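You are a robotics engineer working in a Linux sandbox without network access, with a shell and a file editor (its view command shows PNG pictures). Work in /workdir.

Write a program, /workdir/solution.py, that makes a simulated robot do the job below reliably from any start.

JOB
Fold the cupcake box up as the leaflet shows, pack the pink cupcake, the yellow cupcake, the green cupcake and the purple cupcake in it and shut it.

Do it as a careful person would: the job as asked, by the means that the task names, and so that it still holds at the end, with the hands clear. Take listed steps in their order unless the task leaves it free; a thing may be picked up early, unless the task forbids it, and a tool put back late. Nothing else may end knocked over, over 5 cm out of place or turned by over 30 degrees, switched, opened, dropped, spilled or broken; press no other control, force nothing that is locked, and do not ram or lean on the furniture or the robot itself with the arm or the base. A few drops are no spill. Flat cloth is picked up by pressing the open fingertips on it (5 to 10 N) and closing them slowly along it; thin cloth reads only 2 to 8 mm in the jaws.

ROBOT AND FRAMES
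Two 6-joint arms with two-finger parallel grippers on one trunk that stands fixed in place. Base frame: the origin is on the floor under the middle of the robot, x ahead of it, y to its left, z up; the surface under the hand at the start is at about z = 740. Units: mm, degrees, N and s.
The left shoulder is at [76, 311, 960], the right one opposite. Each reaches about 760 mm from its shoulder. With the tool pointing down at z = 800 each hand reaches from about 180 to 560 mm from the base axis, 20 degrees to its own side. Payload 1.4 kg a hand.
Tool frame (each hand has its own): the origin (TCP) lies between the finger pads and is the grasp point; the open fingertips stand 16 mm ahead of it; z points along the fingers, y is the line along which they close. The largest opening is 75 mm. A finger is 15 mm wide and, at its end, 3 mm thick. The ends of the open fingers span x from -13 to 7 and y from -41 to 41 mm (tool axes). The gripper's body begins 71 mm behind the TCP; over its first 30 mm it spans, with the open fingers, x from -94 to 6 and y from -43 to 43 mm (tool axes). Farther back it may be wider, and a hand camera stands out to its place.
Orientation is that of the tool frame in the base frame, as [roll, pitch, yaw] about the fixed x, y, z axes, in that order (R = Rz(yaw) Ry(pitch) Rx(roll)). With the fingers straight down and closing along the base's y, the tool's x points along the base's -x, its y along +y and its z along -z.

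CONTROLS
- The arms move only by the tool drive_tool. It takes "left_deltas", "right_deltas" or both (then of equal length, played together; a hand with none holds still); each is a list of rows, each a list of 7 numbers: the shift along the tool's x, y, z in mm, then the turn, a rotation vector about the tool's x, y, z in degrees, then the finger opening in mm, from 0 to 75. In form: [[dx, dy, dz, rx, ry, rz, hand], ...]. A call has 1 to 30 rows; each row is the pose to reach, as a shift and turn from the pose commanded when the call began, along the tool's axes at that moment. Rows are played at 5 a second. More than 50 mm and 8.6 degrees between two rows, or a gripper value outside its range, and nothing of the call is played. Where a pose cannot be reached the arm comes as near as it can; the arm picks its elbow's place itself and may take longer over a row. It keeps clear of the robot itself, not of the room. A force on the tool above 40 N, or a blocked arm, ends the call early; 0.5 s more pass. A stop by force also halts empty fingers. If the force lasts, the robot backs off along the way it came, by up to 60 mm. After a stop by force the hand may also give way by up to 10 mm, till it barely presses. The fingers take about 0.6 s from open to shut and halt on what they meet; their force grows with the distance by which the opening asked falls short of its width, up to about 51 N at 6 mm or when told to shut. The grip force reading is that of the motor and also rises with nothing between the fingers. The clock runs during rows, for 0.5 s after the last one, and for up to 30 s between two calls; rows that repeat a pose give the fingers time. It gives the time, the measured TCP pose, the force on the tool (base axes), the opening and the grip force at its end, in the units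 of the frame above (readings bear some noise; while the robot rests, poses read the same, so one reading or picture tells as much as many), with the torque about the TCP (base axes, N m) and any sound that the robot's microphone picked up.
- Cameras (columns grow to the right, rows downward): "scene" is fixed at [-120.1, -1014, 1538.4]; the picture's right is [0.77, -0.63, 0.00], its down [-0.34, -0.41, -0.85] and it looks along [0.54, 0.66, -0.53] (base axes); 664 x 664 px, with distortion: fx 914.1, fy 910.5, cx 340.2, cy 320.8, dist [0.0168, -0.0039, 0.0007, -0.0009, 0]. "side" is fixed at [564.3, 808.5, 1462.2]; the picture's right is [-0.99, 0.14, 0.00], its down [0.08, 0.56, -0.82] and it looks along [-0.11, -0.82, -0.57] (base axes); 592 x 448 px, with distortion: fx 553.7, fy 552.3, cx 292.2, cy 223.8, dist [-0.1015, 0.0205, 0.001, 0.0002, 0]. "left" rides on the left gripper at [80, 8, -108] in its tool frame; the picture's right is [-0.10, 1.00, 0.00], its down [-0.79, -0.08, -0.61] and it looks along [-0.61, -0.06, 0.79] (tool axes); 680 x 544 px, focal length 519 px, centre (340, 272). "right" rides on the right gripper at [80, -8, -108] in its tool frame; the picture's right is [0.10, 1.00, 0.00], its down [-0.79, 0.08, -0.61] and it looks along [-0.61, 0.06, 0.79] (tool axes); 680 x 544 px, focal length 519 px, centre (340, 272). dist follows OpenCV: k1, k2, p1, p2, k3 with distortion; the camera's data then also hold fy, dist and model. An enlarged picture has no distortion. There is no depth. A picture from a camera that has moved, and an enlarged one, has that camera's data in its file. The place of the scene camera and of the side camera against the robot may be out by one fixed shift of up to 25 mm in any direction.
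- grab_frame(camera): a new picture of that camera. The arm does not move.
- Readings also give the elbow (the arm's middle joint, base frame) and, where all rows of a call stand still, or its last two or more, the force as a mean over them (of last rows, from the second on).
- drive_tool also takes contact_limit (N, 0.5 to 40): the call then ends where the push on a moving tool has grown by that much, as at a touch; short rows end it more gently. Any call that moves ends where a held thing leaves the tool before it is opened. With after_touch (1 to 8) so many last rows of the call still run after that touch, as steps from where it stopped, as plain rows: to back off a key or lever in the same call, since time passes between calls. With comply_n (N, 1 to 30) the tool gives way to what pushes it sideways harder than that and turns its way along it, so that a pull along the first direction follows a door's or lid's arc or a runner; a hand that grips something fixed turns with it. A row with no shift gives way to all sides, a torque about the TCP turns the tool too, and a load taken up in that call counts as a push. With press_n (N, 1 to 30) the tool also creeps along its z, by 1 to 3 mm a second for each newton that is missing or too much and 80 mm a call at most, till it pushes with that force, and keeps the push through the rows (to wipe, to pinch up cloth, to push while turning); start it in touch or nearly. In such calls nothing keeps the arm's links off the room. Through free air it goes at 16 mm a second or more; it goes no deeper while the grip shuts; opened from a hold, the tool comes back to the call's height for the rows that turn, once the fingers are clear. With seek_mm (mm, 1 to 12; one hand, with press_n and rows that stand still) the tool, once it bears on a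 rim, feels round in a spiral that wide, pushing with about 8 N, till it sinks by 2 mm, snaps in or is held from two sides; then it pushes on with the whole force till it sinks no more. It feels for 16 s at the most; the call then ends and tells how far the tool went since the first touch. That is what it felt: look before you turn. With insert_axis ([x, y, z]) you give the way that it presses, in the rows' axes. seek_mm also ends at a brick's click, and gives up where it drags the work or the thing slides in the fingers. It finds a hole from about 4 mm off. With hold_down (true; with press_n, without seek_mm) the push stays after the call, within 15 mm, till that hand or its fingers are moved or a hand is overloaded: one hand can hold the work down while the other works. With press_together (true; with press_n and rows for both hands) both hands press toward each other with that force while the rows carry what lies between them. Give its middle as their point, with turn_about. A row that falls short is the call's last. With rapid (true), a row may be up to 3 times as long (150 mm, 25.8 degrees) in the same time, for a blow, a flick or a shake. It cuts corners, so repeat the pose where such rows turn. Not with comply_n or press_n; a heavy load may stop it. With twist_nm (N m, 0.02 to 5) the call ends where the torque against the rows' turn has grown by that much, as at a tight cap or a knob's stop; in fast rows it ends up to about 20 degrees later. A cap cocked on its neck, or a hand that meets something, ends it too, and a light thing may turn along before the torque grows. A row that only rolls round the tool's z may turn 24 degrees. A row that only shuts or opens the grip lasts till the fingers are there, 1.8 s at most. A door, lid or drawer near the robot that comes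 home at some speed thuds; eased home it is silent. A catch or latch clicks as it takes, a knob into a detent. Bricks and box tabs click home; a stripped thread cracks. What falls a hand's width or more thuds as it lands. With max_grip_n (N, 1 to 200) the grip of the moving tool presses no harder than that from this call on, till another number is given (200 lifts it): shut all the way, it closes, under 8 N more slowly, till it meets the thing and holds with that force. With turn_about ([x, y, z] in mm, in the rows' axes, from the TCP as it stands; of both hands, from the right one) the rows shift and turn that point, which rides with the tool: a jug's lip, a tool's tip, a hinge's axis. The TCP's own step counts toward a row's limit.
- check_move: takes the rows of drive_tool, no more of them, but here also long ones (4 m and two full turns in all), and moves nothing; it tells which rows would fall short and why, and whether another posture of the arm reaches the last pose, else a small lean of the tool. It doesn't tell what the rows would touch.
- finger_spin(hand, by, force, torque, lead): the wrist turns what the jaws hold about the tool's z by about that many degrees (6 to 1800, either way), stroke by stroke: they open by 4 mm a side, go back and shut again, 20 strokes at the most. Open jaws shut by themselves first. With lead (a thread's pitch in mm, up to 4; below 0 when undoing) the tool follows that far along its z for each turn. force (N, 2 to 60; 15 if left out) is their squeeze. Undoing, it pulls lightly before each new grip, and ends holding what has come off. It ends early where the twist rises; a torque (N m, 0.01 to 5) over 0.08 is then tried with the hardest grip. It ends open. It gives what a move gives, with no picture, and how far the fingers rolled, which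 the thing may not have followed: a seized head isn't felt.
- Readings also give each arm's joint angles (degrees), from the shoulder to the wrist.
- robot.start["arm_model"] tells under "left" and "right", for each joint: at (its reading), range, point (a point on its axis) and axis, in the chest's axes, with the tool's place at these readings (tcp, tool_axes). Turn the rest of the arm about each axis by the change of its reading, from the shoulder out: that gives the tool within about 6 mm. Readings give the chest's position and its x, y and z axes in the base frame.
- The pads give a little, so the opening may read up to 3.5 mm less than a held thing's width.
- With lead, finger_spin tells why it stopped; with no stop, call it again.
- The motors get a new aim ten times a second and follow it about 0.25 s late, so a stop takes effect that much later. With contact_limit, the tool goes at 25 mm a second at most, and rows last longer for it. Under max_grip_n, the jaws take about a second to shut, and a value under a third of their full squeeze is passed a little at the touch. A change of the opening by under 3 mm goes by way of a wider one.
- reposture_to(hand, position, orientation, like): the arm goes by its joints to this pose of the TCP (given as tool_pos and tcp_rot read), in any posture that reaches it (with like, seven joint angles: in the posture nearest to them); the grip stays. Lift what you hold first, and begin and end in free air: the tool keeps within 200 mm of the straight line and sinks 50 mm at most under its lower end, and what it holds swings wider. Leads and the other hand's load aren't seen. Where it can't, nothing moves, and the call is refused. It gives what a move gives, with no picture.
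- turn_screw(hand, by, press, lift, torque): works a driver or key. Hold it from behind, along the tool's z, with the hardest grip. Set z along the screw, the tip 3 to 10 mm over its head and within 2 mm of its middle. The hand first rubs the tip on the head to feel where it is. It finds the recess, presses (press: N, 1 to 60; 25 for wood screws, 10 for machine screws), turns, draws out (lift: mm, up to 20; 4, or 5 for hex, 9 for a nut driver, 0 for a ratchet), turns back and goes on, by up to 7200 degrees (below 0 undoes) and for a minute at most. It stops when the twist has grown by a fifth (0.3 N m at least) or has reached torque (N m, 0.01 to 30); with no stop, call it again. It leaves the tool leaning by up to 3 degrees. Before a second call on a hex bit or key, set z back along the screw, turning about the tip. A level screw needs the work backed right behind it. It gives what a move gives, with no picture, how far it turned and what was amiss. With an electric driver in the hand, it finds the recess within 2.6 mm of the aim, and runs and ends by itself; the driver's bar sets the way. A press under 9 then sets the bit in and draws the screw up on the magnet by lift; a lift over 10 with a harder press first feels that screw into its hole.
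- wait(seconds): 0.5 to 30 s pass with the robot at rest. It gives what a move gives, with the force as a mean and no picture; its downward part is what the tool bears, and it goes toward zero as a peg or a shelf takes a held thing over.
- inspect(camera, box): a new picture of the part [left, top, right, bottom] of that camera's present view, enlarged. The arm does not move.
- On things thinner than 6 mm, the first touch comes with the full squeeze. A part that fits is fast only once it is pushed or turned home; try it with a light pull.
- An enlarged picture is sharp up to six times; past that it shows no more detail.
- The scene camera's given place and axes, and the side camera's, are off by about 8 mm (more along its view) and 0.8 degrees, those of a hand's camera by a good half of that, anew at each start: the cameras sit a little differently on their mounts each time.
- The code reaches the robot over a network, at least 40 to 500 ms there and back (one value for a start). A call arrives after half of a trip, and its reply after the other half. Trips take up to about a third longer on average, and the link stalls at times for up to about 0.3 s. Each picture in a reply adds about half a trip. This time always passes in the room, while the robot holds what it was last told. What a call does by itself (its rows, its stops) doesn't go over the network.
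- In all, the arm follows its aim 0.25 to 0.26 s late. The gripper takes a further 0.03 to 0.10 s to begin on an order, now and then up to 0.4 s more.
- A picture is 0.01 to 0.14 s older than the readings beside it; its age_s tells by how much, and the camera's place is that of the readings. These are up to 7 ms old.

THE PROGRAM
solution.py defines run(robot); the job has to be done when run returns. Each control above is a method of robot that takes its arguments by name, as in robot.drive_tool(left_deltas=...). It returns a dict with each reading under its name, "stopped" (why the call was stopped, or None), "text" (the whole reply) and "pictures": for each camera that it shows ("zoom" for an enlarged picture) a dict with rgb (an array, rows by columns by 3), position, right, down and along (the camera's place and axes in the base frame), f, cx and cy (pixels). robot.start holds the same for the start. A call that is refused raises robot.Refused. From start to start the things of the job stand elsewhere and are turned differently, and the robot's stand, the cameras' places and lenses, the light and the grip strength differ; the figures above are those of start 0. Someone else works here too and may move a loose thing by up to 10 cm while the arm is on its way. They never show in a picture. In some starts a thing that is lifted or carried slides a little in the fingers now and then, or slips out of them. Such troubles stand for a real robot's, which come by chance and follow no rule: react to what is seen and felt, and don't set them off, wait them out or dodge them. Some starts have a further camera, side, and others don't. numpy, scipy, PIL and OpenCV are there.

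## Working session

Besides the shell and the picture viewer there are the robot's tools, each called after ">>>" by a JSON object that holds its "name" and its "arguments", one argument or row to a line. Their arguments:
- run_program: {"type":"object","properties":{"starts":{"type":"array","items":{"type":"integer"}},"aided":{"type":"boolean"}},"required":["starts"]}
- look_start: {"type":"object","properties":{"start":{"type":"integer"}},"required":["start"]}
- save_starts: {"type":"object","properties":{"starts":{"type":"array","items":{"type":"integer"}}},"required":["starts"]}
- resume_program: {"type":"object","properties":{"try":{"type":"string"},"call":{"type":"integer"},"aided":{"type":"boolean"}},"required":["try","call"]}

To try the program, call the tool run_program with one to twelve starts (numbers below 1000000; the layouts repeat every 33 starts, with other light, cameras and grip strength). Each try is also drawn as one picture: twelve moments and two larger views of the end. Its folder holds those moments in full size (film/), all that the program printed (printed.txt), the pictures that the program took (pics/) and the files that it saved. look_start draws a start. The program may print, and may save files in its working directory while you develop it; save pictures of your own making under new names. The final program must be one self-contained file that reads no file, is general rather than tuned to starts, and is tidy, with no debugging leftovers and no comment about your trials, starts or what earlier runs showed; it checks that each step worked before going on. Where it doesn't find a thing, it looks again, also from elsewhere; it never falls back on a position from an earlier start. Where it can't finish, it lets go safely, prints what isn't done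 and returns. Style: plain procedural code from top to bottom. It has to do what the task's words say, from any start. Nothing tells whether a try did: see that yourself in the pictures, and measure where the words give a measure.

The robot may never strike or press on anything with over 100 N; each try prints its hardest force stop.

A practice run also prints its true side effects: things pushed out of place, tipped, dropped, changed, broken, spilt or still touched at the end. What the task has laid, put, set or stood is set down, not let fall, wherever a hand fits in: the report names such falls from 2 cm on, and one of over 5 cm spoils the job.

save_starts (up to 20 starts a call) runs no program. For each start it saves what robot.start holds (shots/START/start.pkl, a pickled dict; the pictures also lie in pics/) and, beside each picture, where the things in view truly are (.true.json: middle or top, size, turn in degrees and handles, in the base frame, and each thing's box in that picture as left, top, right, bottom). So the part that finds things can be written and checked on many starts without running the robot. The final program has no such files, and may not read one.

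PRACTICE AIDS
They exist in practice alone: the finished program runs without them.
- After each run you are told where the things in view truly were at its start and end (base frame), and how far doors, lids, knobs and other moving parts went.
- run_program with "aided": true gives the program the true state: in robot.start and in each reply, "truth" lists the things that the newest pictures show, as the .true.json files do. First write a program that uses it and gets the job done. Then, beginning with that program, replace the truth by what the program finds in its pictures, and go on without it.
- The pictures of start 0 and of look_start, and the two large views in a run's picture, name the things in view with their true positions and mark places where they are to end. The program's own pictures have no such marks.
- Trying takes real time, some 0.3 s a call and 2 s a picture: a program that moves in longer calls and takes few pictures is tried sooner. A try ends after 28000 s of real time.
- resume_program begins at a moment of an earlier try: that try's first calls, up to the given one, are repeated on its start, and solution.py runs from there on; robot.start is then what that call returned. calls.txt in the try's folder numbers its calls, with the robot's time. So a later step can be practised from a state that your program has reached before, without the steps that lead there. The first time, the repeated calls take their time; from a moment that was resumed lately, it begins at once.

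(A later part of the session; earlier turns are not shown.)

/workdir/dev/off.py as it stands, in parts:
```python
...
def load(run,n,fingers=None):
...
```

```bash
cd /workdir; cat src/f_act.py
```

```text
# ---------------------------------------------------------------- motions at the box

GRIPS = [(slant, camera) for slant in (-22, -10, 5, 20, 35) for camera in (1, -1)]
LENGTH = {name: float(((panel["outline"] - panel["crease"]) @ panel["out"]).max()) for name, panel in PANELS.items()}


BOUNDS = {name: (panel["outline"].min(0) - UP * CARD / 2, panel["outline"].max(0) + UP * CARD / 2) for name, panel in PANELS.items()}
# Balls (tool x, y from the pad, z, radius) that cover a finger.
BLADE = np.array([[x, thick / 2, z, radius] for z, thick, radius in ((10, 4, 5), (0, 5, 5), (-10, 6, 5), (-20, 9, 6), (-31, 13, 7), (-44, 18, 9), (-60, 24, 12))
                  for x in np.linspace(6.5 - radius, z - 22.5 + 1.4 * radius, 2 + (10 - z) // 15)])


def box_state(move=np.eye(4), **changes):
    return move, {**BOX["angles"], **changes}


def clearance(motions, states, touched=(), phases=slice(None), cakes=()):
    """How far the hand keeps off the cakes and off the box in each of its states; the fingers may meet the touched panels."""
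    T, opening = stacked([motion[phases] for motion in motions])[:2]
    fingers = [(BLADE[:, :3] + Y * opening[..., None, None] / 2) * [1, side, 1] for side in (1, -1)]
    body = np.broadcast_to(HULL[:-1], opening.shape + HULL[:-1].shape)
    points = np.concatenate([body, *fingers], -2) @ np.swapaxes(T[..., :3, :3], -1, -2) + T[..., None, :3, 3]
    radii = np.r_[RADII[:len(HULL) - 1], BLADE[:, 3], BLADE[:, 3]]
    gaps = np.full(len(motions), 99.0)
    for cake in cakes:
        gaps = np.minimum(gaps, (np.linalg.norm(points - cake - UP * CAKE, axis=-1) - radii - CAKE).min((1, 2)))
    for move, angles in states:
        for name, (low, high) in BOUNDS.items():
            frame = move @ folded(name, angles)
            local = apply(inverse(frame), points)
            gap = np.linalg.norm(np.maximum(np.maximum(low - local, local - high), 0.0), axis=-1) - radii
            lying = frame[2, 2] > 0.98 and apply(frame, high)[2] < 15.0
            gaps = np.minimum(gaps, gap[..., :len(HULL) - 1 if lying or name in touched else None].min((1, 2)))
    return gaps


def clear_of(motions, *states_and_limits):
    """The motions that keep off the box, or else those that come nearest to it."""
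    gaps = clearance(motions, *states_and_limits)
    if gaps.max() < 3: log('   best gap %.0f' % gaps.max())
    return [motion for motion, gap in zip(motions, gaps) if gap >= min(5.0, gaps.max() - 2.0)]


def crease_frame(name, along=0.0):
    """A frame on a panel's crease: x is the way out when the panel lies flat, z the way that it folds."""
    panel = PANELS[name]
    frame = pose(np.stack([panel["out"], -panel["axis"], UP], 1), panel["crease"] - panel["axis"] * along)
    return folded(panel["parent"], BOX["angles"]) @ frame


def framed(frame, motion):
    return [moved(frame, phase) for phase in motion]


def ray(angle):
    return X * cos(angle) + UP * sin(angle)


def finger_step(point, lean, grip, opening, force=NO_FORCE, finger=1):
    """A step, in a crease's frame, with the end of the outer (1) or inner (-1) finger's pad at the point.

    The tool leans outwards; grip gives its slant along the crease, towards its camera, and the camera's side."""
    back, (slant, camera) = ray(90.0 - lean), grip
    T = tool(point + back * 6.5 * abs(sin(slant)), -back * cos(slant) - Y * camera * sin(slant), Y * camera)
    sign = finger * np.sign(T[0, 1])
    return step(shift(-sign * opening / 2 * T[:3, 1]) @ T, opening, force, sign)


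def rest_after(angle):
    """About where a crease springs back to after it was folded this far."""
    return 0.56 * angle - 6.0


def fold_motion(length, angle, top, steepest, grip):
    """Slips a finger under a raised flap, pinches it and turns it about its crease."""
    lean = float(np.clip(70.0 - angle, 90.0 - top, steepest))
    back, level = ray(90.0 - lean), 90.0 - lean
    clearance = np.clip(length * sin(angle) / 3.0 - 1.0, 1.5, 4.0)
    held = min(20.0, (length * sin(angle) - 3.0 * sin(lean) - clearance) / cos(lean) / cos(level - angle))

    def fork(a, opening, offset=NO_FORCE, force=0.0):
        point = length * ray(a) + 1.5 * ray(a - 90.0) - back * held * cos(level - a)
        return finger_step(point + offset, lean, grip, opening, -UP * force)

    def pinch(a, opening=0.0, force=0.0, lift=0.0):
        return finger_step((length - held) * ray(a) + opening / 2 * ray(a - 90.0) + UP * lift, 90.0 - a, grip, opening, -UP * force)

    rest = rest_after(top) + 10.0
    return [[fork(angle, 45.0, X * 22.0 + back * 40.0 + UP * 20.0), fork(angle, 45.0, X * 22.0 + UP * 10.0)],
            [fork(angle, 45.0, X * 22.0), fork(angle, 45.0, -X)],
            [fork(a, held * sin(level - a) + 1.0, force=f) for a, f in zip(np.linspace(angle, level, 3), (0.0, 2.0, 3.0))] + [pinch(level, force=3.0)],
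            [pinch(a, force=4.0) for a in np.linspace(level, top, 5)[1:]],
            [pinch((top + rest) / 2, force=1.0), pinch(rest), pinch(rest, 36.0), pinch(rest, 36.0, lift=50.0)]]


def fold_task(name, top, steepest):
    frame = crease_frame(name) @ shift(-X * 6.0)
    motions = [framed(frame, fold_motion(LENGTH[name], BOX["angles"][name], top, steepest, grip)) for grip in GRIPS[:8]]
    return [clear_of(motions, [box_state(**{name: 0.0})])]


def roll_motion(angle, grip):
    """The inner finger lifts the front wall and rolls the inner wall over the ears; then the jaws close on both walls."""
    def push(point, lean, opening, force=NO_FORCE):
        return finger_step(point + 3.0 * ray(-lean), lean, grip, opening, force, -1)

    def straddle(height, lean, opening, inside, force=NO_FORCE):
        return push(np.array([-inside - 3.0, 0.0, height]), lean, opening, force)

    def under(a, offset=NO_FORCE, force=0.0):
        return push(112.0 * ray(a) + 3.5 * ray(a - 90.0) - held * ray(40.0) + offset, 50.0, 0.0, force * ray(a + 90.0))

    held = min(22.0, (112.0 * sin(angle) - 8.0) / sin(40.0))
    rim = np.array([-3.0, 0.0, 55.0])
    raise_wall = [under(a, force=2.5) for a in np.linspace(angle, 40.0, 3)[1:]]
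    raise_wall += [push(92.0 * ray(a) + 1.5 * ray(a - 90.0), lean, opening, 2.5 * ray(a + 90.0))
                   for a, lean, opening in ((56.0, 46.0, 0.0), (73.0, 42.0, 0.0), (90.0, 42.0, 45.0))]
    roll = [push(rim + 38.0 * ray(a), lean, opening, 3.5 * ray(a + 90.0) - X)
            for a, lean, opening in ((120.0, 42.0, 50.0), (150.0, 42.0, 55.0), (178.0, 42.0, 60.0))]
    down = [straddle(48.0, 25.0, 46.0, 38.0, -UP * 3.0 - X * 2.0), straddle(35.0, 12.0, 42.0, 38.0, -UP * 3.0 - X * 2.0), straddle(13.0, 0.0, 42.0, 39.0, -UP * 2.0 - X * 2.0)]
    return [[under(angle, X * 25.0 + ray(40.0) * 40.0 + UP * 20.0)], [under(angle, X * 25.0), under(angle, -X * 2.0)], [],
            raise_wall + roll, [],
            down + [straddle(16.0, 0.0, 25.0, 23.5), straddle(22.0, 0.0, 15.0, 10.8)], [straddle(22.0, 0.0, 0.0, 3.3)],
            [straddle(12.0, 0.0, 0.0, 3.3, -UP * 12.0), straddle(12.0, 0.0, 0.0, 3.3)],
            [straddle(12.0, 0.0, 25.0, 15.8), straddle(15.0, 0.0, OPEN, 60.0), straddle(90.0, 0.0, OPEN, 60.0)]]


def roll_task():
    motions = [framed(crease_frame("front"), roll_motion(BOX["angles"]["front"], grip)) for grip in GRIPS[2:8]]
    return [motions, clear_of([motion for x in (-30, 0, 30) for y in (18, 28, 38) for motion in press_motions([x, y, CARD], -UP * 18.0, 0.35)], [box_state()])]


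def squeeze_motion(length, angle, top, grip):
    """Folds a standing wall over: the inner finger holds the floor down while the outer one closes on the wall and presses it."""
    inside = min(69.0 - length * cos(angle), 62.0)
    top = top if inside > length + 8.0 else min(top, 142.0)

    def thumb(lean, opening, offset=NO_FORCE, force=0.0):
        return finger_step(np.array([-inside, 0.0, CARD / 2]) + offset, -lean, grip, opening, -UP * force - X * 4.0 * (opening < 45.0), -1)

    def gap(a, lean):
        if a < 90.0 + lean:
            return (inside + length * cos(a)) * cos(lean) + length * sin(a) * sin(lean) + 1.5
        return (inside * sin(a) + 1.5 - 1.5 * cos(a)) / sin(a - lean)

    leans = {a: min(np.interp(a, [min(angle, 70.0), 112.0], [0.0, 35.0]), bearing([inside + 0.78 * length * cos(a), 0.78 * length * sin(a)]))
             for a in np.linspace(angle, top, 10)}
    return [[thumb(0.0, OPEN, X * 6.0 + UP * (length + 25.0)), thumb(0.0, OPEN, X * 6.0 + UP * 14.0)],
            [thumb(0.0, OPEN, UP * 8.0 - X * 2.0), thumb(0.0, OPEN), thumb(0.0, OPEN, force=18.0)], [],
            [thumb(lean, min(OPEN, gap(a, lean) - 1.5), force=18.0) for a, lean in leans.items()],
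            [thumb(35.0, 50.0, force=18.0), thumb(10.0, OPEN, force=12.0), thumb(5.0, OPEN), thumb(5.0, OPEN, X * 15.0 + UP * (length + 25.0))]]


def squeeze_task(name, top):
    motions = [framed(crease_frame(name), squeeze_motion(LENGTH[name], BOX["angles"][name], top, grip)) for grip in GRIPS[2:]]
    return [clear_of(motions, [box_state(**{name: 0.0})])]


def pinch_pose(point, way, slant, camera):
    """The tool reaching along way over a flat panel's edge, with its tips at the point and a finger on either face."""
    return tool(point, rot(UP * slant * camera) @ way, np.cross(UP, way) * camera)


def pinch_motion(poses, back=(), opening=40.0, aside=0.0):
    """Pinches a panel with the tool at the first pose, takes it through the rest and back, and lets go.

    While it is free, the panel's edge stands aside along the tool's y."""
    first, last = (T @ shift(Y * aside) for T in (poses[0], [*poses, *back][-1]))
    return [[step(first @ shift(-UP * 50.0), opening)], [step(first, opening)], [step(poses[0], 0.0)],
            [step(T, 0.0) for T in poses[1:]],
            [step(T, 0.0) for T in back] + [step(last, opening), step(last @ shift(-UP * 50.0), opening)]]


def wall_motion(wall, along, grip, moves, angles, undo=False):
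    """Takes a standing wall by its top, and the box through these moves with the wall at these angles."""
    poses = [M @ folded(wall, {**BOX["angles"], wall: a}) @ wall_pinch(wall, along, *grip) for M, a in zip(moves, angles)]
    aside = apply(inverse(poses[0]) @ folded(wall, BOX["angles"]), tip_of(wall_pinch(wall, along, *grip, 5.0)))[1]
    return pinch_motion(poses, poses[-2::-1] if undo else (), aside=aside)


def wall_pinch(name, along, slant, camera, depth=20.0):
    panel = PANELS[name]
    middle = panel["crease"] + UP * (3.3 if name == "front" else 0.0)
    return pinch_pose(middle + panel["out"] * (LENGTH[name] - depth) + np.abs(panel["axis"]) * along, -panel["out"], slant, camera)


def walls_to_hold():
    """The walls by which the box can be taken."""
    angles = BOX["angles"]
    return [name for name in ("left side", "right side") if 40.0 < angles[name] < 115.0] + ["front"] * (angles["inner"] > 70.0)


def wall_motions(walls, alongs, moves, unfold=0.0, undo=False):
    motions = []
    for wall in walls:
        angles = max(BOX["angles"][wall], 78.0) - np.linspace(0.0, unfold, len(moves))
        motions += clear_of([wall_motion(wall, along, grip, moves, angles, undo) for along in alongs for grip in GRIPS],
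                            [box_state()], [wall, "rim", "inner"] + ["left front ear", "right front ear"] * (wall == "front"), slice(3))
    return motions


def press_motions(point, force, along=0.0):
    """Ways to hold the card down at a point with the shut fingertips; the force leans by a share of the tool's lean."""
    motions = []
    for lean, way in [(0, 0)] + [(lean, way) for lean in (14, 24, 34, 44) for way in range(0, 360, 45)]:
        for roll in range(0, 360, 90):
            T = tool(point, -UP * cos(lean) - heading(way) * sin(lean), heading(way + roll))
            T = shift(UP * (np.abs(T[2, :2]) @ [6.5, 3.0])) @ T
            above = [step(shift(UP * height) @ T, 0.0) for height in (65.0, 35.0, 10.0)]
            push = force + heading(way) * force[2] * sin(lean * along)
            motions.append([above, [step(T, 0.0), step(T, 0.0, push)], [step(T, 0.0), above[0]]])
    return motions


def rim_task(y, force):
    """Presses on the rolled wall's top, with the fingertips' long side across it."""
    motions = press_motions(np.array([0.0, y, 58.0]), -UP * force)
    return [[[above, press, [], [], leave] for above, press, leave in motions if abs(press[0][0][1, 0]) > 0.7 and press[0][0][2, 2] < -0.96]]


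def hold_flat(name, tilts, sideways=0.0):
    """Ways to hold a flap on the table, clear of the rest of the box as it is tilted about the flap's crease."""
    panel = PANELS[name]
    point = panel["crease"] + panel["out"] * ((LENGTH[name] - 15.0)) + UP * CARD / 2
    return clear_of(press_motions(point, -UP * 17.0 - panel["out"] * sideways, 0.35),
                    [box_state(turn(panel["crease"], -panel["axis"] * a), **{name: a}) for a in tilts])


def lift_motion(length, top, grip):
    """Lifts the edge of a flat part, length beyond the crease, by the friction of the shut tips pushing against it."""
    def at(angle, gap=0.0, height=0.0, push=0.0, down=0.0):
        return finger_step(ray(angle) * (length + 3.0 + gap) + UP * (height - 1.2), 4.0, grip, 0.0, -ray(angle) * push - UP * down)

    arc = [at(a, push=7.0) for a in np.linspace(0.0, top, 8)]
    leave = [at(top * 0.7, push=6.0), at(top * 0.35, push=4.0), at(top * 0.3), at(top * 0.3, 20.0), at(top * 0.3, 20.0, 40.0)]
    return [[at(0.0, 12.0, 50.0)], [at(0.0, 12.0), at(0.0, 12.0, down=4.0), at(0.0, push=9.0, down=4.0)], [], arc, leave]


def lever_task(name, opposite, top=45.0):
    """Breaks a flap's crease: one hand holds the flap down, the other lifts the far edge of the flat card."""
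    frame = crease_frame(name) @ turn(NO_FORCE, UP * 180.0)
    length = np.linalg.norm(PANELS[name]["crease"] - PANELS[opposite]["crease"]) + LENGTH[opposite]
    return [[framed(frame, lift_motion(length, top, grip)) for grip in GRIPS[:8]],
            hold_flat(name, (top / 2, top), 3.0)]


def tilt_task(name, top):
    """Breaks a flap's crease: one hand holds the flap down, the other lifts the box by a standing wall."""
    panel = PANELS[name]
    moves = [turn(panel["crease"], -panel["axis"] * a) for a in np.linspace(0.0, top, 6)]
    motions = wall_motions(walls_to_hold(), (-40, 40), moves, 0.7 * top * name.endswith("side"), True)
    return [motions, hold_flat(name, (0.0, top / 2, top))]


def ear_task(name, top):
    """One hand pinches an ear from above and turns it inwards, the other keeps the box from turning along."""
    panel, angle = PANELS[name], BOX["angles"][name]
    up = PANELS[panel["parent"]]["out"]
    motions = []
    for slant, camera in GRIPS[:8]:
        T = pinch_pose(panel["crease"] + panel["out"] * 42.0 + up * 4.0, -up, slant, camera)
        poses = [folded(name, {**BOX["angles"], name: a}) @ T for a in [*np.linspace(angle, top, 8), (top + 90.0) / 2, min(top, 90.0)]]
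        motions.append(pinch_motion(poses[:8], poses[8:], 30.0))
    places = [(0, 190), (0, 270)] if "front" in name else [(0, -170), (0, 310), (-50 * up[0], -120)]
    return [motions, clear_of([motion for x, y in places for motion in press_motions([x, y, CARD], -UP * 10.0)], [box_state()])]


def raise_task(top):
    """Breaks the back wall's crease: one hand holds the tray down, the other lifts the lid by a wing."""
    motions = []
    for wing, ahead in (("left wing", -1), ("right wing", 1)):
        for camera, slant in ((1, 35), (-1, 35), (1, 22), (-1, 22), (-ahead, 44)):
            poses = [folded(wing, {**BOX["angles"], "back": angle}) @ wall_pinch(wing, 15.0, slant * camera * ahead, camera)
                     for angle in [*np.linspace(BOX["angles"]["back"], top, 6), top * 0.7, rest_after(top)]]
            motions.append(pinch_motion(poses[:6], poses[6:], 30.0))
    return [motions, clear_of([motion for x in (-25, 25) for motion in press_motions([x, -10.0, CARD], -UP * 14.0, 0.35)], [box_state()])]


def lid_point(back, lid, radius, off=0.0):
    """A point off the lid's outer face, in the frame of the back wall's crease."""
    return LENGTH["back"] * ray(back) + radius * ray(back + lid) + (1.5 + off) * ray(back + lid - 90.0)


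def lid_step(back, lid, radius, lean, grip, force=0.0, off=0.0):
    push = force * ray(back + lid + 90.0) - X * 0.5 * (30.0 < lid < 70.0)
    return finger_step(lid_point(back, lid, radius, off) + 3.0 * ray(-lean), lean, grip, 0.0, push, -1)


def bend_motion(back, lid, grip):
    """The shut fingers slip under the lid's end, stand the back wall up against the ears and break the lid's crease."""
    def under(angle, offset=NO_FORCE, force=0.0):
        point = lid_point(angle, lid, LENGTH["lid"] + 1.5) + 7.0 * ray(-50.0) - held * ray(40.0) + offset
        return finger_step(point, 50.0, grip, 0.0, force * ray(angle + 90.0), -1)

    held = min(22.0, (lid_point(back, lid, LENGTH["lid"])[2] - 6.5) / sin(40.0))
    stand = [under(angle, force=0.8) for angle in np.linspace(back, max(back, 42.0 - lid), 3)[1:]]
    stand += [lid_step(*state, 130.0, 48.0, grip, force) for *state, force in ((65.0, lid, 1.0), (88.0, lid, 1.0), (90.0, 14.0, 2.3), (90.0, 26.0, 1.5))]
    leave = [lid_step(*state, 130.0, 50.0, grip, 0.0, off) for *state, off in ((70.0, 16.0, 0.0), (50.0, 10.0, 0.0), (40.0, 6.0, 15.0))]
    return [[under(back, X * 25.0 + ray(40.0) * 40.0 + UP * 30.0)], [under(back, X * 25.0), under(back, -X * 2.0)], [],
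            stand, leave + [step(shift(X * 40.0 + UP * 40.0) @ leave[-1][0], 0.0)]]


def bend_task():
    angles = BOX["angles"]
    holds = [motion for x in (-40, -20, 20, 40) for y in (-30, -15, 0) for motion in press_motions([x, y, CARD], -UP * 16.0, 0.35)]
    return [[framed(crease_frame("back"), bend_motion(angles["back"], angles["lid"], grip)) for grip in GRIPS[:8]],
            clear_of(holds, [box_state(back=90.0, lid=12.0)])]


def tuck_states(flap):
    """The lid's and its flap's angle while the flap is tucked in, and the force that the flap then takes."""
    states = [(61.0, flap), (63.0, (2.0 * flap + 108.0) / 3.0), (65.0, (flap + 216.0) / 3.0), (67.0, 108.0), (74.0, 106.0), (81.0, 104.0)]
    return [(lid, angle, min(5.0, (angle - flap) / 11.0)) for lid, angle in states]


def shut_motion(back, lid, flap, grip):
    """The shut fingers push the lid over; then one stays on it while the other backs the box up against the tucking hand."""
    def astride(angle, forward=0.0, down=1.2, behind=3.5, height=43.0):
        point = lid_point(90.0, angle, 55.0) + X * 2.0
        span = X * behind + UP * height - point
        return finger_step(point, bearing([span[0], -span[2]]), grip, np.linalg.norm(span), -X * forward - UP * down, -1)

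    near = lid_step(back, lid, 130.0, 50.0, grip, off=25.0)
    over = [lid_step(max(back, 62.0), lid + 3.0, 110.0, 50.0, grip, 0.7), lid_step(max(back, 76.0), lid + 10.0, 80.0, 48.0, grip, 0.9),
            lid_step(90.0, max(lid + 10.0, 28.0), 65.0, 45.0, grip, 1.2), lid_step(90.0, max(lid, 56.0), 55.0, 20.0, grip, 1.5)]
    return [[step(shift(X * 30.0 + UP * 50.0) @ near[0], 0.0)], [near, lid_step(back, lid, 130.0, 50.0, grip, off=4.0)],
            over + [astride(57.0, 0.8, 1.2, 16.0, 66.0), astride(58.0, 0.8, 1.2, 14.0), astride(58.0, 0.8)],
            [astride(angle, 0.8 + 0.6 * force * sin(angle + bent - 90.0)) for angle, bent, force in tuck_states(flap)] + [astride(83.0, 0.5, 4.0)],
            [astride(85.0, 0.0, 5.0, 15.0), astride(85.0, 0.0, 0.0, 15.0), step(shift(UP * 60.0) @ astride(85.0, behind=15.0)[0], OPEN)]]


def tuck_motion(flap, grip):
    """The shut fingers back the front wall up while the lid comes over, and then push the lid's flap in behind it."""
    def at(point, force=NO_FORCE):
        return finger_step(point + X * 3.0, 40.0, grip, 0.0, force, -1)

    def on_flap(lid, angle, force=0.0, off=0.0):
        root = X * (LENGTH["lid"] * sin(lid) - 163.0) + UP * (LENGTH["back"] + LENGTH["lid"] * cos(lid))
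        return at(root + 30.0 * ray(90.0 - lid - angle) + (1.5 + off) * ray(180.0 - lid - angle), force * ray(-lid - angle))

    return [[at(X * 40.0 + UP * 100.0), at(X * 15.0 + UP * 42.0)], [at(X * 1.5 + UP * 42.0)],
            [at(X * 45.0 + UP * 50.0), at(X * 55.0 + UP * 150.0), on_flap(58.0, flap, off=18.0)],
            [on_flap(*state) for state in tuck_states(flap)] + [at(X * 3.0 + UP * 70.0)],
            [at(X * 45.0 + UP * 110.0)]]


def shut_task():
    back, lid, flap = (BOX["angles"][name] for name in ("back", "lid", "flap"))
    return [[framed(crease_frame("back"), shut_motion(back, lid, flap, grip)) for grip in GRIPS[:8]],
            [framed(crease_frame("front"), tuck_motion(flap, grip)) for grip in GRIPS[:8]]]


# ---------------------------------------------------------------- carrying the motions out

def hold_still(robot, seconds):
    while seconds >= 0.5:
        robot.wait(seconds=min(seconds, 30.0))
        seconds -= 30.0


def make_way(robot, hand):
    if not np.allclose(ARM[hand]["step"][0], parked(hand)[0]):
        park(robot, hand)


def perform(robot, task, hold=0.0, pace=0.5, quiet=False, early=False):
    D['quiet']=quiet; EVERY=99 if quiet else D.get('every',3)
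    """Does a task: the worker comes near, takes hold, works and leaves, while the helper, if any, holds the box down."""
    hand, (above, near, take, work, leave, *alone), *help = prepare(task)
    helper = OTHER[hand]
    make_way(robot, helper)
    if help:
        make_way(robot, hand)
        travel(robot, helper, help[0][0][0])
        drive(robot, helper, help[0][0][1:], 0.6)
        drive(robot, helper, help[0][1], 0.2); say("hold", helper)
    travel(robot, hand, above[0])
    drive(robot, hand, above[1:], 0.6)
    for i in range(0, len(near), EVERY):
        drive(robot, hand, near[i:i + EVERY], 0.18); say("near", hand)
    if take:
        drive(robot, hand, take, 0.2, rest=3); say("take", hand)
    for i in range(0, len(work), EVERY):
        drive(robot, hand, work[i:i + EVERY], pace); say("work", hand)
    hold_still(robot, hold)
    if early:
        drive(robot, helper, help[0][2], 0.3); say("free")
    drive(robot, hand, leave, 0.5); say("left", hand)
    if help and not early:
        drive(robot, helper, help[0][2], 0.3); say("free")
    for steps in alone:
        make_way(robot, helper)
        drive(robot, hand, steps, 0.25, rest=5, max_grip_n=200 if steps is alone[-1] else 8); say("alone", hand)


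def shut_lid(robot):
    hand, (above, near, over, follow, press), (beside, back_up, reach, tuck, away) = prepare(shut_task())
    helper = OTHER[hand]
    make_way(robot, hand)
    travel(robot, helper, beside[0])
    drive(robot, helper, beside[1:] + back_up, 0.25); say("hold", helper)
    travel(robot, hand, above[0])
    drive(robot, hand, near + over, 0.22); say("over", hand)
    drive(robot, helper, reach, 0.4); say("reach", helper)
    for a, b in zip(follow, tuck):
        drive_together(robot, {hand: [a], helper: [b]}, 0.15); say("tuck", hand, helper)
    drive(robot, helper, away, 0.4); say("away", hand)
    for a in press:
        drive(robot, hand, [a], 0.2); say("press", hand)


def carry(robot, goal):
    """Slides the box to a place by a wall that stands, in several goes if need be."""
    for _ in range(6):
        here = BOX["place"]
        way = goal - here
        way[2] = wrap(way[2])
        if np.abs(way * [1, 1, 3]).max() < 18.0:
            return
        for share in (1.0, 0.7, 0.5, 0.3):
            moves = [inverse(place_pose(here)) @ place_pose(here + way * share * t) for t in np.linspace(0, 1, 7)]
            task = [wall_motions(walls_to_hold(), (-35, 35), moves)]
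            if best_way([stacked(task[0])], place_pose(here), SIDE)[0] > 3.0:
                break
        perform(robot, task, quiet=True)
        look(robot)
        log("   carried", share, BOX["place"].round())


def upright(hand, point, lean=12.0):
    """A tool pose with its tips at the point, leaning towards its own shoulder."""
    out = unit((point - shoulder(hand)) * [1, 1, 0])
    return tool(point, out * sin(lean) - UP * cos(lean), -out)
```

```bash
cd /workdir; cat src/f_cake.py dev/h.py dev/x.py dev/e17.py dev/x_cal.py dev/g.py
```

```text
# ---------------------------------------------------------------- the cupcakes

SLOTS = [np.array([x, y, CARD]) for y in (39.0, -25.0) for x in (-32.0, 32.0)]
SLANTS = (0, -12, 15, -24, 28, -35, 39)
RELEASE = 54.0


def cake_motions(point, slant, opening):
    """Ways down to a cupcake that stands at the point, with the jaws level round its widest part."""
    motions = []
    for camera in map(heading, range(0, 360, 15)):
        T = tool(NO_FORCE, camera * sin(slant) - UP * cos(slant), camera)
        T = shift(point + UP * 20.0 - apply(T, [-3.0, 0.0, 6.0])) @ T
        motions.append([[step(shift(UP * height) @ T, opening) for height in (70.0, 30.0, 0.0)]])
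    return motions


def best_grasp(hand, point, slant, opening, others):
    """The margin and the tool pose that suit a cupcake at the point best, between the box and the others."""
    B = place_pose(BOX["place"])
    motions = cake_motions(apply(inverse(B), point), slant, opening)
    gaps = clearance(motions, [box_state()], cakes=[apply(inverse(B), other) for other in others])
    margins = np.minimum(ease(hand, stacked(motions), B)[0], 3.0 * gaps + 3.0)
    return margins.max(), B @ motions[margins.argmax()][0][-1][0]


def best_transfer(start, goal, others):
    """The margin, the hand and the slant for taking a cupcake from start to goal."""
    ways = [(min(best_grasp(hand, start, slant, OPEN, others)[0], best_grasp(hand, goal, slant, RELEASE, others)[0], 12.0), hand, slant)
            for hand in SIDE for slant in SLANTS]
    return max(ways, key=lambda way: way[0] - 0.05 * abs(way[2]))


def cake_route(hand, start, end, others):
    """Tool poses that carry a cupcake low over the table, rising only to pass the box and the other cupcakes."""
    a, b = joints_at(hand, start), joints_at(hand, end)
    turns = -SIDE[hand] * (b[0] - a[0]) + wrap(bearing(end[:3, 1]) - bearing(start[:3, 1]) + SIDE[hand] * (b[0] - a[0]))
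    turns += 360.0 * round((SIDE[hand] * (b[5] - a[5] - b[0] + a[0]) - turns) / 360.0)
    edges = np.vstack([apply(place_pose(BOX["place"]) @ folded(name, BOX["angles"]), points) for name, (points, _) in EDGES.items()]
                      + [other + UP * 2.0 * CAKE for other in others])
    poses = []
    for share in np.linspace(0.0, 1.0, 2 + int(np.linalg.norm(end[:3, 3] - start[:3, 3]) / 15.0)):
        T = pose(rot(UP * turns * share) @ start[:3, :3], start[:3, 3] * (1.0 - share) + end[:3, 3] * share)
        near = np.linalg.norm(edges[:, :2] - T[:2, 3], axis=1) < 80.0
        poses.append(shift(UP * (edges[near, 2].max(initial=TABLE_Z) - TABLE_Z + 16.0)) @ T)
    return poses


def transfer(robot, colour, goal, packed=()):
    """Picks a cupcake up and sets it down at the goal."""
    start = CAKES.pop(colour)
    others = [*CAKES.values(), *packed]
    margin, hand, slant = best_transfer(start, goal, others)
    log("   transfer", colour, start, goal, hand, slant, "margin %.0f" % margin)
    pick, put = best_grasp(hand, start, slant, OPEN, others)[1], best_grasp(hand, goal, slant, RELEASE, others)[1]
    make_way(robot, OTHER[hand])
    travel(robot, hand, step(shift(UP * 70.0) @ pick, OPEN))
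    drive(robot, hand, [step(pick, OPEN)], 0.3, rest=1); say("at", hand)
    drive(robot, hand, [step(pick, 0.0)], rest=8, max_grip_n=8); say("grip", hand)
    poses = cake_route(hand, pick, put, others)
    drive(robot, hand, [step(poses[0], 0.0)], 0.3); say("up", hand); log(robot.wait(seconds=1)[hand+"_wrist_force"])
    drive(robot, hand, [step(T, 0.0) for T in poses], 0.6, rest=2); say("over", hand)
    drive(robot, hand, [step(shift(UP * 15.0) @ put, 0.0)], 0.3)
    drive(robot, hand, [step(put, 0.0, -UP * 2.0)], 0.12, rest=2); say("down", hand)
    drive(robot, hand, [step(put, 0.0), step(put, RELEASE)], rest=3); say("open", hand)
    drive(robot, hand, [step(shift(UP * 70.0) @ put, RELEASE)], 0.3, max_grip_n=200)


def suits_packing(places):
    """Whether, at each place, the tray is near the cupcakes' arm and the lid on the far side from them."""
    middle = np.mean(list(CAKES.values()), axis=0)
    hand = "left" if middle[1] > 0 else "right"
    towards = np.degrees(np.arctan2(middle[1] - places[:, 1], middle[0] - places[:, 0]))
    return (np.abs(wrap(towards - places[:, 2] + 90.0)) < 80.0) & (np.linalg.norm(places[:, :2] - shoulder(hand)[:2], axis=1) < 530.0)

# ================= dev harness
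import pickle, json, os, time as _time
np.set_printoptions(precision=1, suppress=True, linewidth=220)
LOG=open('log.txt','w')
def log(*a): print(*a,file=LOG,flush=True)
TH={}; D={'calls':0,'n':0}
BOX=globals().get('BOX',{})
def _upd(r):
    for t in r.get('truth',[]) or []: TH[t['name'].replace('cupcake box ','')]=t
NAMES={'front wall':'front','wall top':'rim','inner wall':'inner','back wall':'back','lid':'lid','lid flap':'flap','right lid wing':'right wing','left lid wing':'left wing'}
SHORT={'front':'F','rim':'T','inner':'I','back':'B','lid':'L','flap':'P'}
def true_angles(): return {NAMES.get(k,k):t['now'] for k,t in TH.items() if 'now' in t}
def true_place(): b=TH['cupcake box']; return np.array([*b['centre'][:2],b['yaw']])
def tstr(r=None):
    if 'cupcake box' not in TH: return ''
    b=TH['cupcake box']; a=true_angles(); old=D.get('old',{}); s=''
    key=(*b['centre'],b['yaw'],b['tilt'])
    if key!=old.get('box'): s+='box(%d,%d,%d,%d t%d) '%key
    for k,v in a.items():
        if abs(v-old.get(k,0))>0.7: s+='%s=%.0f '%(SHORT.get(k) or ''.join(w[0] for w in k.split()),v); old[k]=v
    old['box']=key; D['old']=old
    return s
class Proxy:
    def __init__(s,r): s.r=r; s.start=r.start; s.Refused=r.Refused; _upd(r.start)
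    def __getattr__(s,n):
        f=getattr(s.r,n)
        def g(**k):
            r=f(**k); D['calls']+=1; _upd(r); D['t']=r.get('time',D.get('t',0)); D['last']=r
            if n=='grab_frame':
                D['n']+=1; p=r['pictures'][k['camera']]
                ok,jpg=cv2.imencode('.jpg',np.ascontiguousarray(p['rgb'][...,::-1]),[1,95]); open('s%03d.jpg'%D['n'],'wb').write(jpg.tobytes())
                pickle.dump(({a:b for a,b in p.items() if a!='rgb'},k['camera'],dict(TH),{h:{a:b for a,b in ARM[h].items() if a not in('reading','fingers')} for h in ARM},dict(CAST),dict(BOX)),open('s%03d.pkl'%D['n'],'wb'))
            if n in('drive_tool','wait'):
                odd=[l for l in r['text'].split('\n') if not l.startswith(('left_','right_','time','chest')) and 'joints allow' not in l]
                odd+=[l for l in r['text'].split('\n') if any(w in l.lower() for w in('click','sound','hear','thud')) and l not in odd]+[(k,v) for k,v in r.items() if 'sound' in k and v]
                if odd: log('   ODD',str(odd)[:300])
            return r
        return g
def say(tag,*hands):
    out=[tag,'t%.0f'%D.get('t',0)]
    Bi=inverse(place_pose(true_place())) if 'cupcake box' in TH else np.eye(4)
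    for h in hands:
        r=ARM[h]['reading']; out+=[h[0],apply(Bi,tip_of(tool_pose(h))).round(),'F',(-Bi[:3,:3]@r[h+'_wrist_force']).round(),'w%.0f'%r[h+'_opening']]
    log(*out,tstr())
def mark(name):
    pickle.dump((ARM,CAST,BOX,TH,D),open('ck_%s.pkl'%name,'wb')); log('MARK',name,'call',D['calls'])
def restore(run,name):
    a,c,b,t,d=pickle.load(open('/workdir/runs/%s/ck_%s.pkl'%(run,name),'rb')); ARM.update(a); CAST.update(c); BOX.update(b); t.update(TH); TH.update(t); D.update(d)
def zoom(robot,cam,P,half=170):
    c=pickle.load(open('/workdir/shots/%d/start.pkl'%D['start'],'rb'))['pictures'][cam]
    d=np.asarray(P,float)-c['position']; z=d@c['along']; u=np.array([c['f']*(d@c['right'])/z+c['cx'],c['f']*(d@c['down'])/z+c['cy']]); hh=half*c['f']/z
    H,W=c['rgb'].shape[:2]; u=np.clip(u,hh,[W-hh,H-hh]); D['z']=D.get('z',0)+1
    r=robot.inspect(camera=cam,box=[int(u[0]-hh),int(u[1]-hh),int(u[0]+hh),int(u[1]+hh)]); cv2.imwrite('z%02d.jpg'%D['z'],np.ascontiguousarray(r['pictures']['zoom']['rgb'][...,::-1]))
def nowB(): return BOX['W'] @ place_pose(true_place())
def look(robot=None):
    B=nowB(); BOX['place']=np.array([B[0,3],B[1,3],bearing(B[:3,0])]); BOX['angles']=true_angles()
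def say(tag,*hands):
    if D.get('quiet') and tag!='end': return
    out=[tag,'t%.0f'%D.get('t',0)]; Bi=inverse(nowB())
    for h in hands:
        r=ARM[h]['reading']; out+=[h[0],apply(Bi,tip_of(tool_pose(h))).round(),'e',(Bi[:3,:3]@(tip_of(tool_pose(h))-tip_of(ARM[h]['step'][0]))).round(),'F',(-Bi[:3,:3]@r[h+'_wrist_force']).round(),'w%.0f'%r[h+'_opening']]
    log(*out,tstr())
def fixed_map():
    P=np.indices(MAP_SHAPE).transpose(1,2,0)*MAP_CELL+MAP_CORNER
    MAP['table']=np.minimum(P[...,0]-300,400-P[...,1])
    stand=(P[...,0]>700)&(P[...,1]<0)&(P[...,1]>-460)
    MAP['tall']=ndimage.distance_transform_edt(~stand)*4; o=stand.copy()
    for k,t in TH.items():
        if k.endswith('cupcake'): CAKES[k.split()[0]]=apply(BOX['W'],[*t['centre'][:2],740])*[1,1,0]+UP*TABLE_Z
def drag2(robot, to, points={'left':(30,-160),'right':(-40,110)}):
    look(); a = BOX['place']; to = np.array(to, float); to[2] = a[2] + wrap(to[2] - a[2])
    plans = {}
    for h, P in points.items():
        path = [apply(place_pose(a + (to - a) * t), [*P, 3.5]) for t in np.linspace(0, 1, 7)]
        T = [upright(h, p, 15) for p in path]; log(h, reach_margin(h, np.array(T)))
        plans[h] = [step(T[0], 0), step(T[0], 0, -UP * 7)] + [step(t, 0, -UP * 7 + 3.4 * unit(q - p)) for t, p, q in zip(T[1:], path, path[1:])] + [step(T[-1], 0), step(shift(UP * 80) @ T[-1], 0)]
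        travel(robot, h, step(shift(UP * 80) @ T[0], 0))
    drive_together(robot, plans, .4); say('dragged', *points); look()
def begin(robot,run,name):
    robot=Proxy(robot); restore(run,name); fixed_map(); look(); return robot
def guarded(f):
    def g(robot):
        try: f(robot)
        except Trouble as e: log('TROUBLE',str(e)[:80]); say('end','left','right')
    return g
def job(robot,make,*a,hold=0,pace=.5,move=True,rest=None,also=None,**k):
    look(); t=_time.time(); task=make(*a,**k); log('==',make.__name__,a,[len(x) for x in task])
    if move:
        if rest is None:
            P=PANELS[a[0]] if a and a[0] in PANELS and 'ear' not in a[0] else None
            rest=[P['crease']+P['out']*d for d in {'squeeze_task':(-45,0),'fold_task':(-10,10)}.get(make.__name__,(0,30))] if P else [[-60,0,0],[60,0,0]]
        p=best_place([task,also],np.array(rest)) if also else None
        if p is None: p=best_place([task],np.array(rest))
        log('   place',BOX['place'].round(),'->',p is not None and np.round(p).tolist(),'%.1fs'%(_time.time()-t))
        if p is None: raise Trouble('no place')
        for g in p: carry(robot,g)
        task=make(*a,**k)
    perform(robot,task,hold,pace,early=make in(tilt_task,shut_task)); look()
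def ahead(make,name,angle,*a):
    old=BOX['angles'][name]; BOX['angles'][name]=angle; t=make(name,*a); BOX['angles'][name]=old; return t
def run(robot):
    robot=begin(robot,'069_start10','packed'); D['start']=10; CAKES.clear()
    shut_lid(robot); park(robot,'left'); park(robot,'right'); say('end'); robot.wait(seconds=30); robot.grab_frame(camera='scene'); say('end'); mark('shut')
    zoom(robot,'scene',[*true_place()[:2],790],150)
run=guarded(run)
def shown(hand, poses, points):
    """The share of the points that each tool pose's camera sees past the fingers."""
    C = poses @ ARM[hand]["mount"]
    local = np.einsum("nji,nkj->nki", C[:, :3, :3], points[None] - C[:, None, :3, 3])
    u, v = (local[..., i] / np.maximum(local[..., 2], 1.0) * 519.0 for i in (0, 1))
    fingers = (v > -100) & (np.abs(u) > 115) & (np.abs(u) < 270 + v)
    return ((np.abs(u) < 320) & (v > -255) & (v < 125) & ~fingers).mean(1)


def calibration_poses(hand, place, count=6):
    B = place_pose(place)
    outline = apply(B, np.vstack([points for name, (points, _) in EDGES.items() if name not in ("base", "back", "lid")]))[::5]
    poses = np.vstack([viewpoints(hand, apply(B, [0, y, 0]), d) for y in (-120, 0, 120, 240) for d in (300, 380, 480)])
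    tips = tip_of(poses)
    poses = poses[(tips[:, 2] > TABLE_Z + 110) & (tips[:, 0] < 560) & (tips[:, 1] * SIDE[hand] > -220)]
    merit = np.minimum(shown(hand, poses, outline), 0.6) - (tip_of(poses)[:, 2] - TABLE_Z) / 1000.0
    poses = poses[merit > merit.max() - 0.2]
    q = joint_angles(hand, poses)
    chosen = [int(merit[merit > merit.max() - 0.2].argmax())]
    while len(chosen) < count:
        apart = np.linalg.norm((q[:, None] - q[chosen]) * [1, 1, 1, 1, 1, 0.5], axis=-1).min(1)
        chosen.append(int(apart.argmax()))
    return poses[sorted(chosen, key=lambda i: q[i, 5])]


def survey(robot, place):
    sightings, tips = {}, {}
    for hand in SIDE:
        views = []
        for T in calibration_poses(hand, place):
            travel(robot, hand, step(T, OPEN))
            views.append(grab(robot, hand))
        park(robot, hand)
        ARM[hand]["fingers"], tips[hand] = find_fingers(views)
        sightings[hand] = []
        for view in views:
            view["seen"] = ~ARM[hand]["fingers"]
            found, q = find_blank([view], place, 90.0, place[2] + np.arange(-10, 11, 2))
            m = fit_camera(view, found)
            log(hand, joint_angles(hand, view["read"]).round(), found, '%.2f' % q, m and sum(len(x[0]) for x in m.values()))
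            if m:
                sightings[hand].append((view, inverse(place_pose(found)) @ view["C"]))
    place = calibrate(sightings, tips, place)
    for hand in SIDE:
        log(hand, ARM[hand]['offsets'], (inverse(ARM[hand]['given mount']) @ ARM[hand]['mount'])[:3, 3], ARM[hand]['base'][:3,3])
        for view, S in sightings[hand]:
            T = place_pose(place) @ S @ inverse(ARM[hand]['mount']); M = corrected(hand, view['read'])
            log('   ', tip_of(T) - tip_of(M), rot_vector(T[:3, :3] @ M[:3, :3].T), 'raw', tip_of(T) - tip_of(view['read']))
    return place
run=guarded(run)
```

```bash
cd /workdir; cat dev/off.py dev/t_find.py; python - <<'E'
import json
for s in (0,5):
    for t in json.load(open(f'shots/{s}/pics/'+[f for f in __import__('os').listdir(f'shots/{s}/pics') if 'side.true' in f][0])):
        if 'now' not in t: print(s,t)
E
ls shots/0/pics; ls runs | tail -3; ls runs/070*; nproc; free -g
```

```text
import glob,pickle,sys,os
exec(''.join(open(f).read() for f in sorted(glob.glob('/workdir/src/[a-f]*.py'))))
np.set_printoptions(precision=1,suppress=True,linewidth=200)
NAMES={'front wall':'front','wall top':'rim','inner wall':'inner','back wall':'back','lid':'lid','lid flap':'flap','right lid wing':'right wing','left lid wing':'left wing'}
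def load(run,n,fingers=None):
    p,cam,th,arms,cast,box=pickle.load(open(f'/workdir/runs/{run}/s{n:03d}.pkl','rb'))
    p['rgb']=cv2.imread(f'/workdir/runs/{run}/s{n:03d}.jpg')[...,::-1]
    for h in arms: ARM.setdefault(h,{'fingers':None}).update(arms[h])
    CAST.update(cast); v=view_of(p,cam); v['cam']=cam; v['th']=th; v['box']=box
    v['angles']={NAMES.get(k,k):t['now'] for k,t in th.items() if 'now' in t}
    if 'cupcake box' in th: b=th['cupcake box']; v['place']=np.array([*b['centre'][:2],b['yaw']])
    return v
import glob
exec(''.join(open(f).read() for f in sorted(glob.glob('src/[a-f]*.py'))))
import pickle,json,time
np.set_printoptions(precision=1,suppress=True)
class R: pass
for s in range(20):
    R.start=pickle.load(open(f'shots/{s}/start.pkl','rb')); CAST.clear(); start_arms(R)
    d=json.load(open(glob.glob(f'shots/{s}/pics/*scene.true.json')[0])); d=d if isinstance(d,list) else d['things']
    b=[t for t in d if t['name']=='cupcake box']; tr=np.array([*b[0]['centre'][:2],b[0]['yaw']]) if b else np.zeros(3)
    t=time.time(); v=view_of(R.start['pictures']['scene'],'scene'); p,q=find_blank([v]); e=p-tr; e[2]=wrap(e[2]); out=[s,e,round(float(q),2),CAST['scene'].round(2).tolist()]
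    for h in SIDE:
        v=view_of(R.start['pictures'][h],h)
        p2,q=find_blank([v],tr,50,np.arange(-10,11,2)+tr[2])
        if q>.25:
            m=fit_camera(v,p2); e=p2-tr; out+=[h,e,round(float(q),2),m and sum(len(x[0]) for x in m.values())]
    print(*out,'%.1fs'%(time.time()-t))
0 time_s
0 things
5 time_s
5 things
000_left.json
000_left.png
000_left.true.json
000_right.json
000_right.png
000_right.true.json
000_scene.json
000_scene.png
000_scene.true.json
000_side.json
000_side.png
000_side.true.json
068_start10
069_start10
070_start10
calls.txt
ck_shut.pkl
film
film.png
log.txt
pics
printed.txt
s013.jpg
s013.pkl
solution.py
z03.jpg
2
               total        used        free      shared  buff/cache   available
Mem:               3           0           3           0           0           3
Swap:              0           0           0
```

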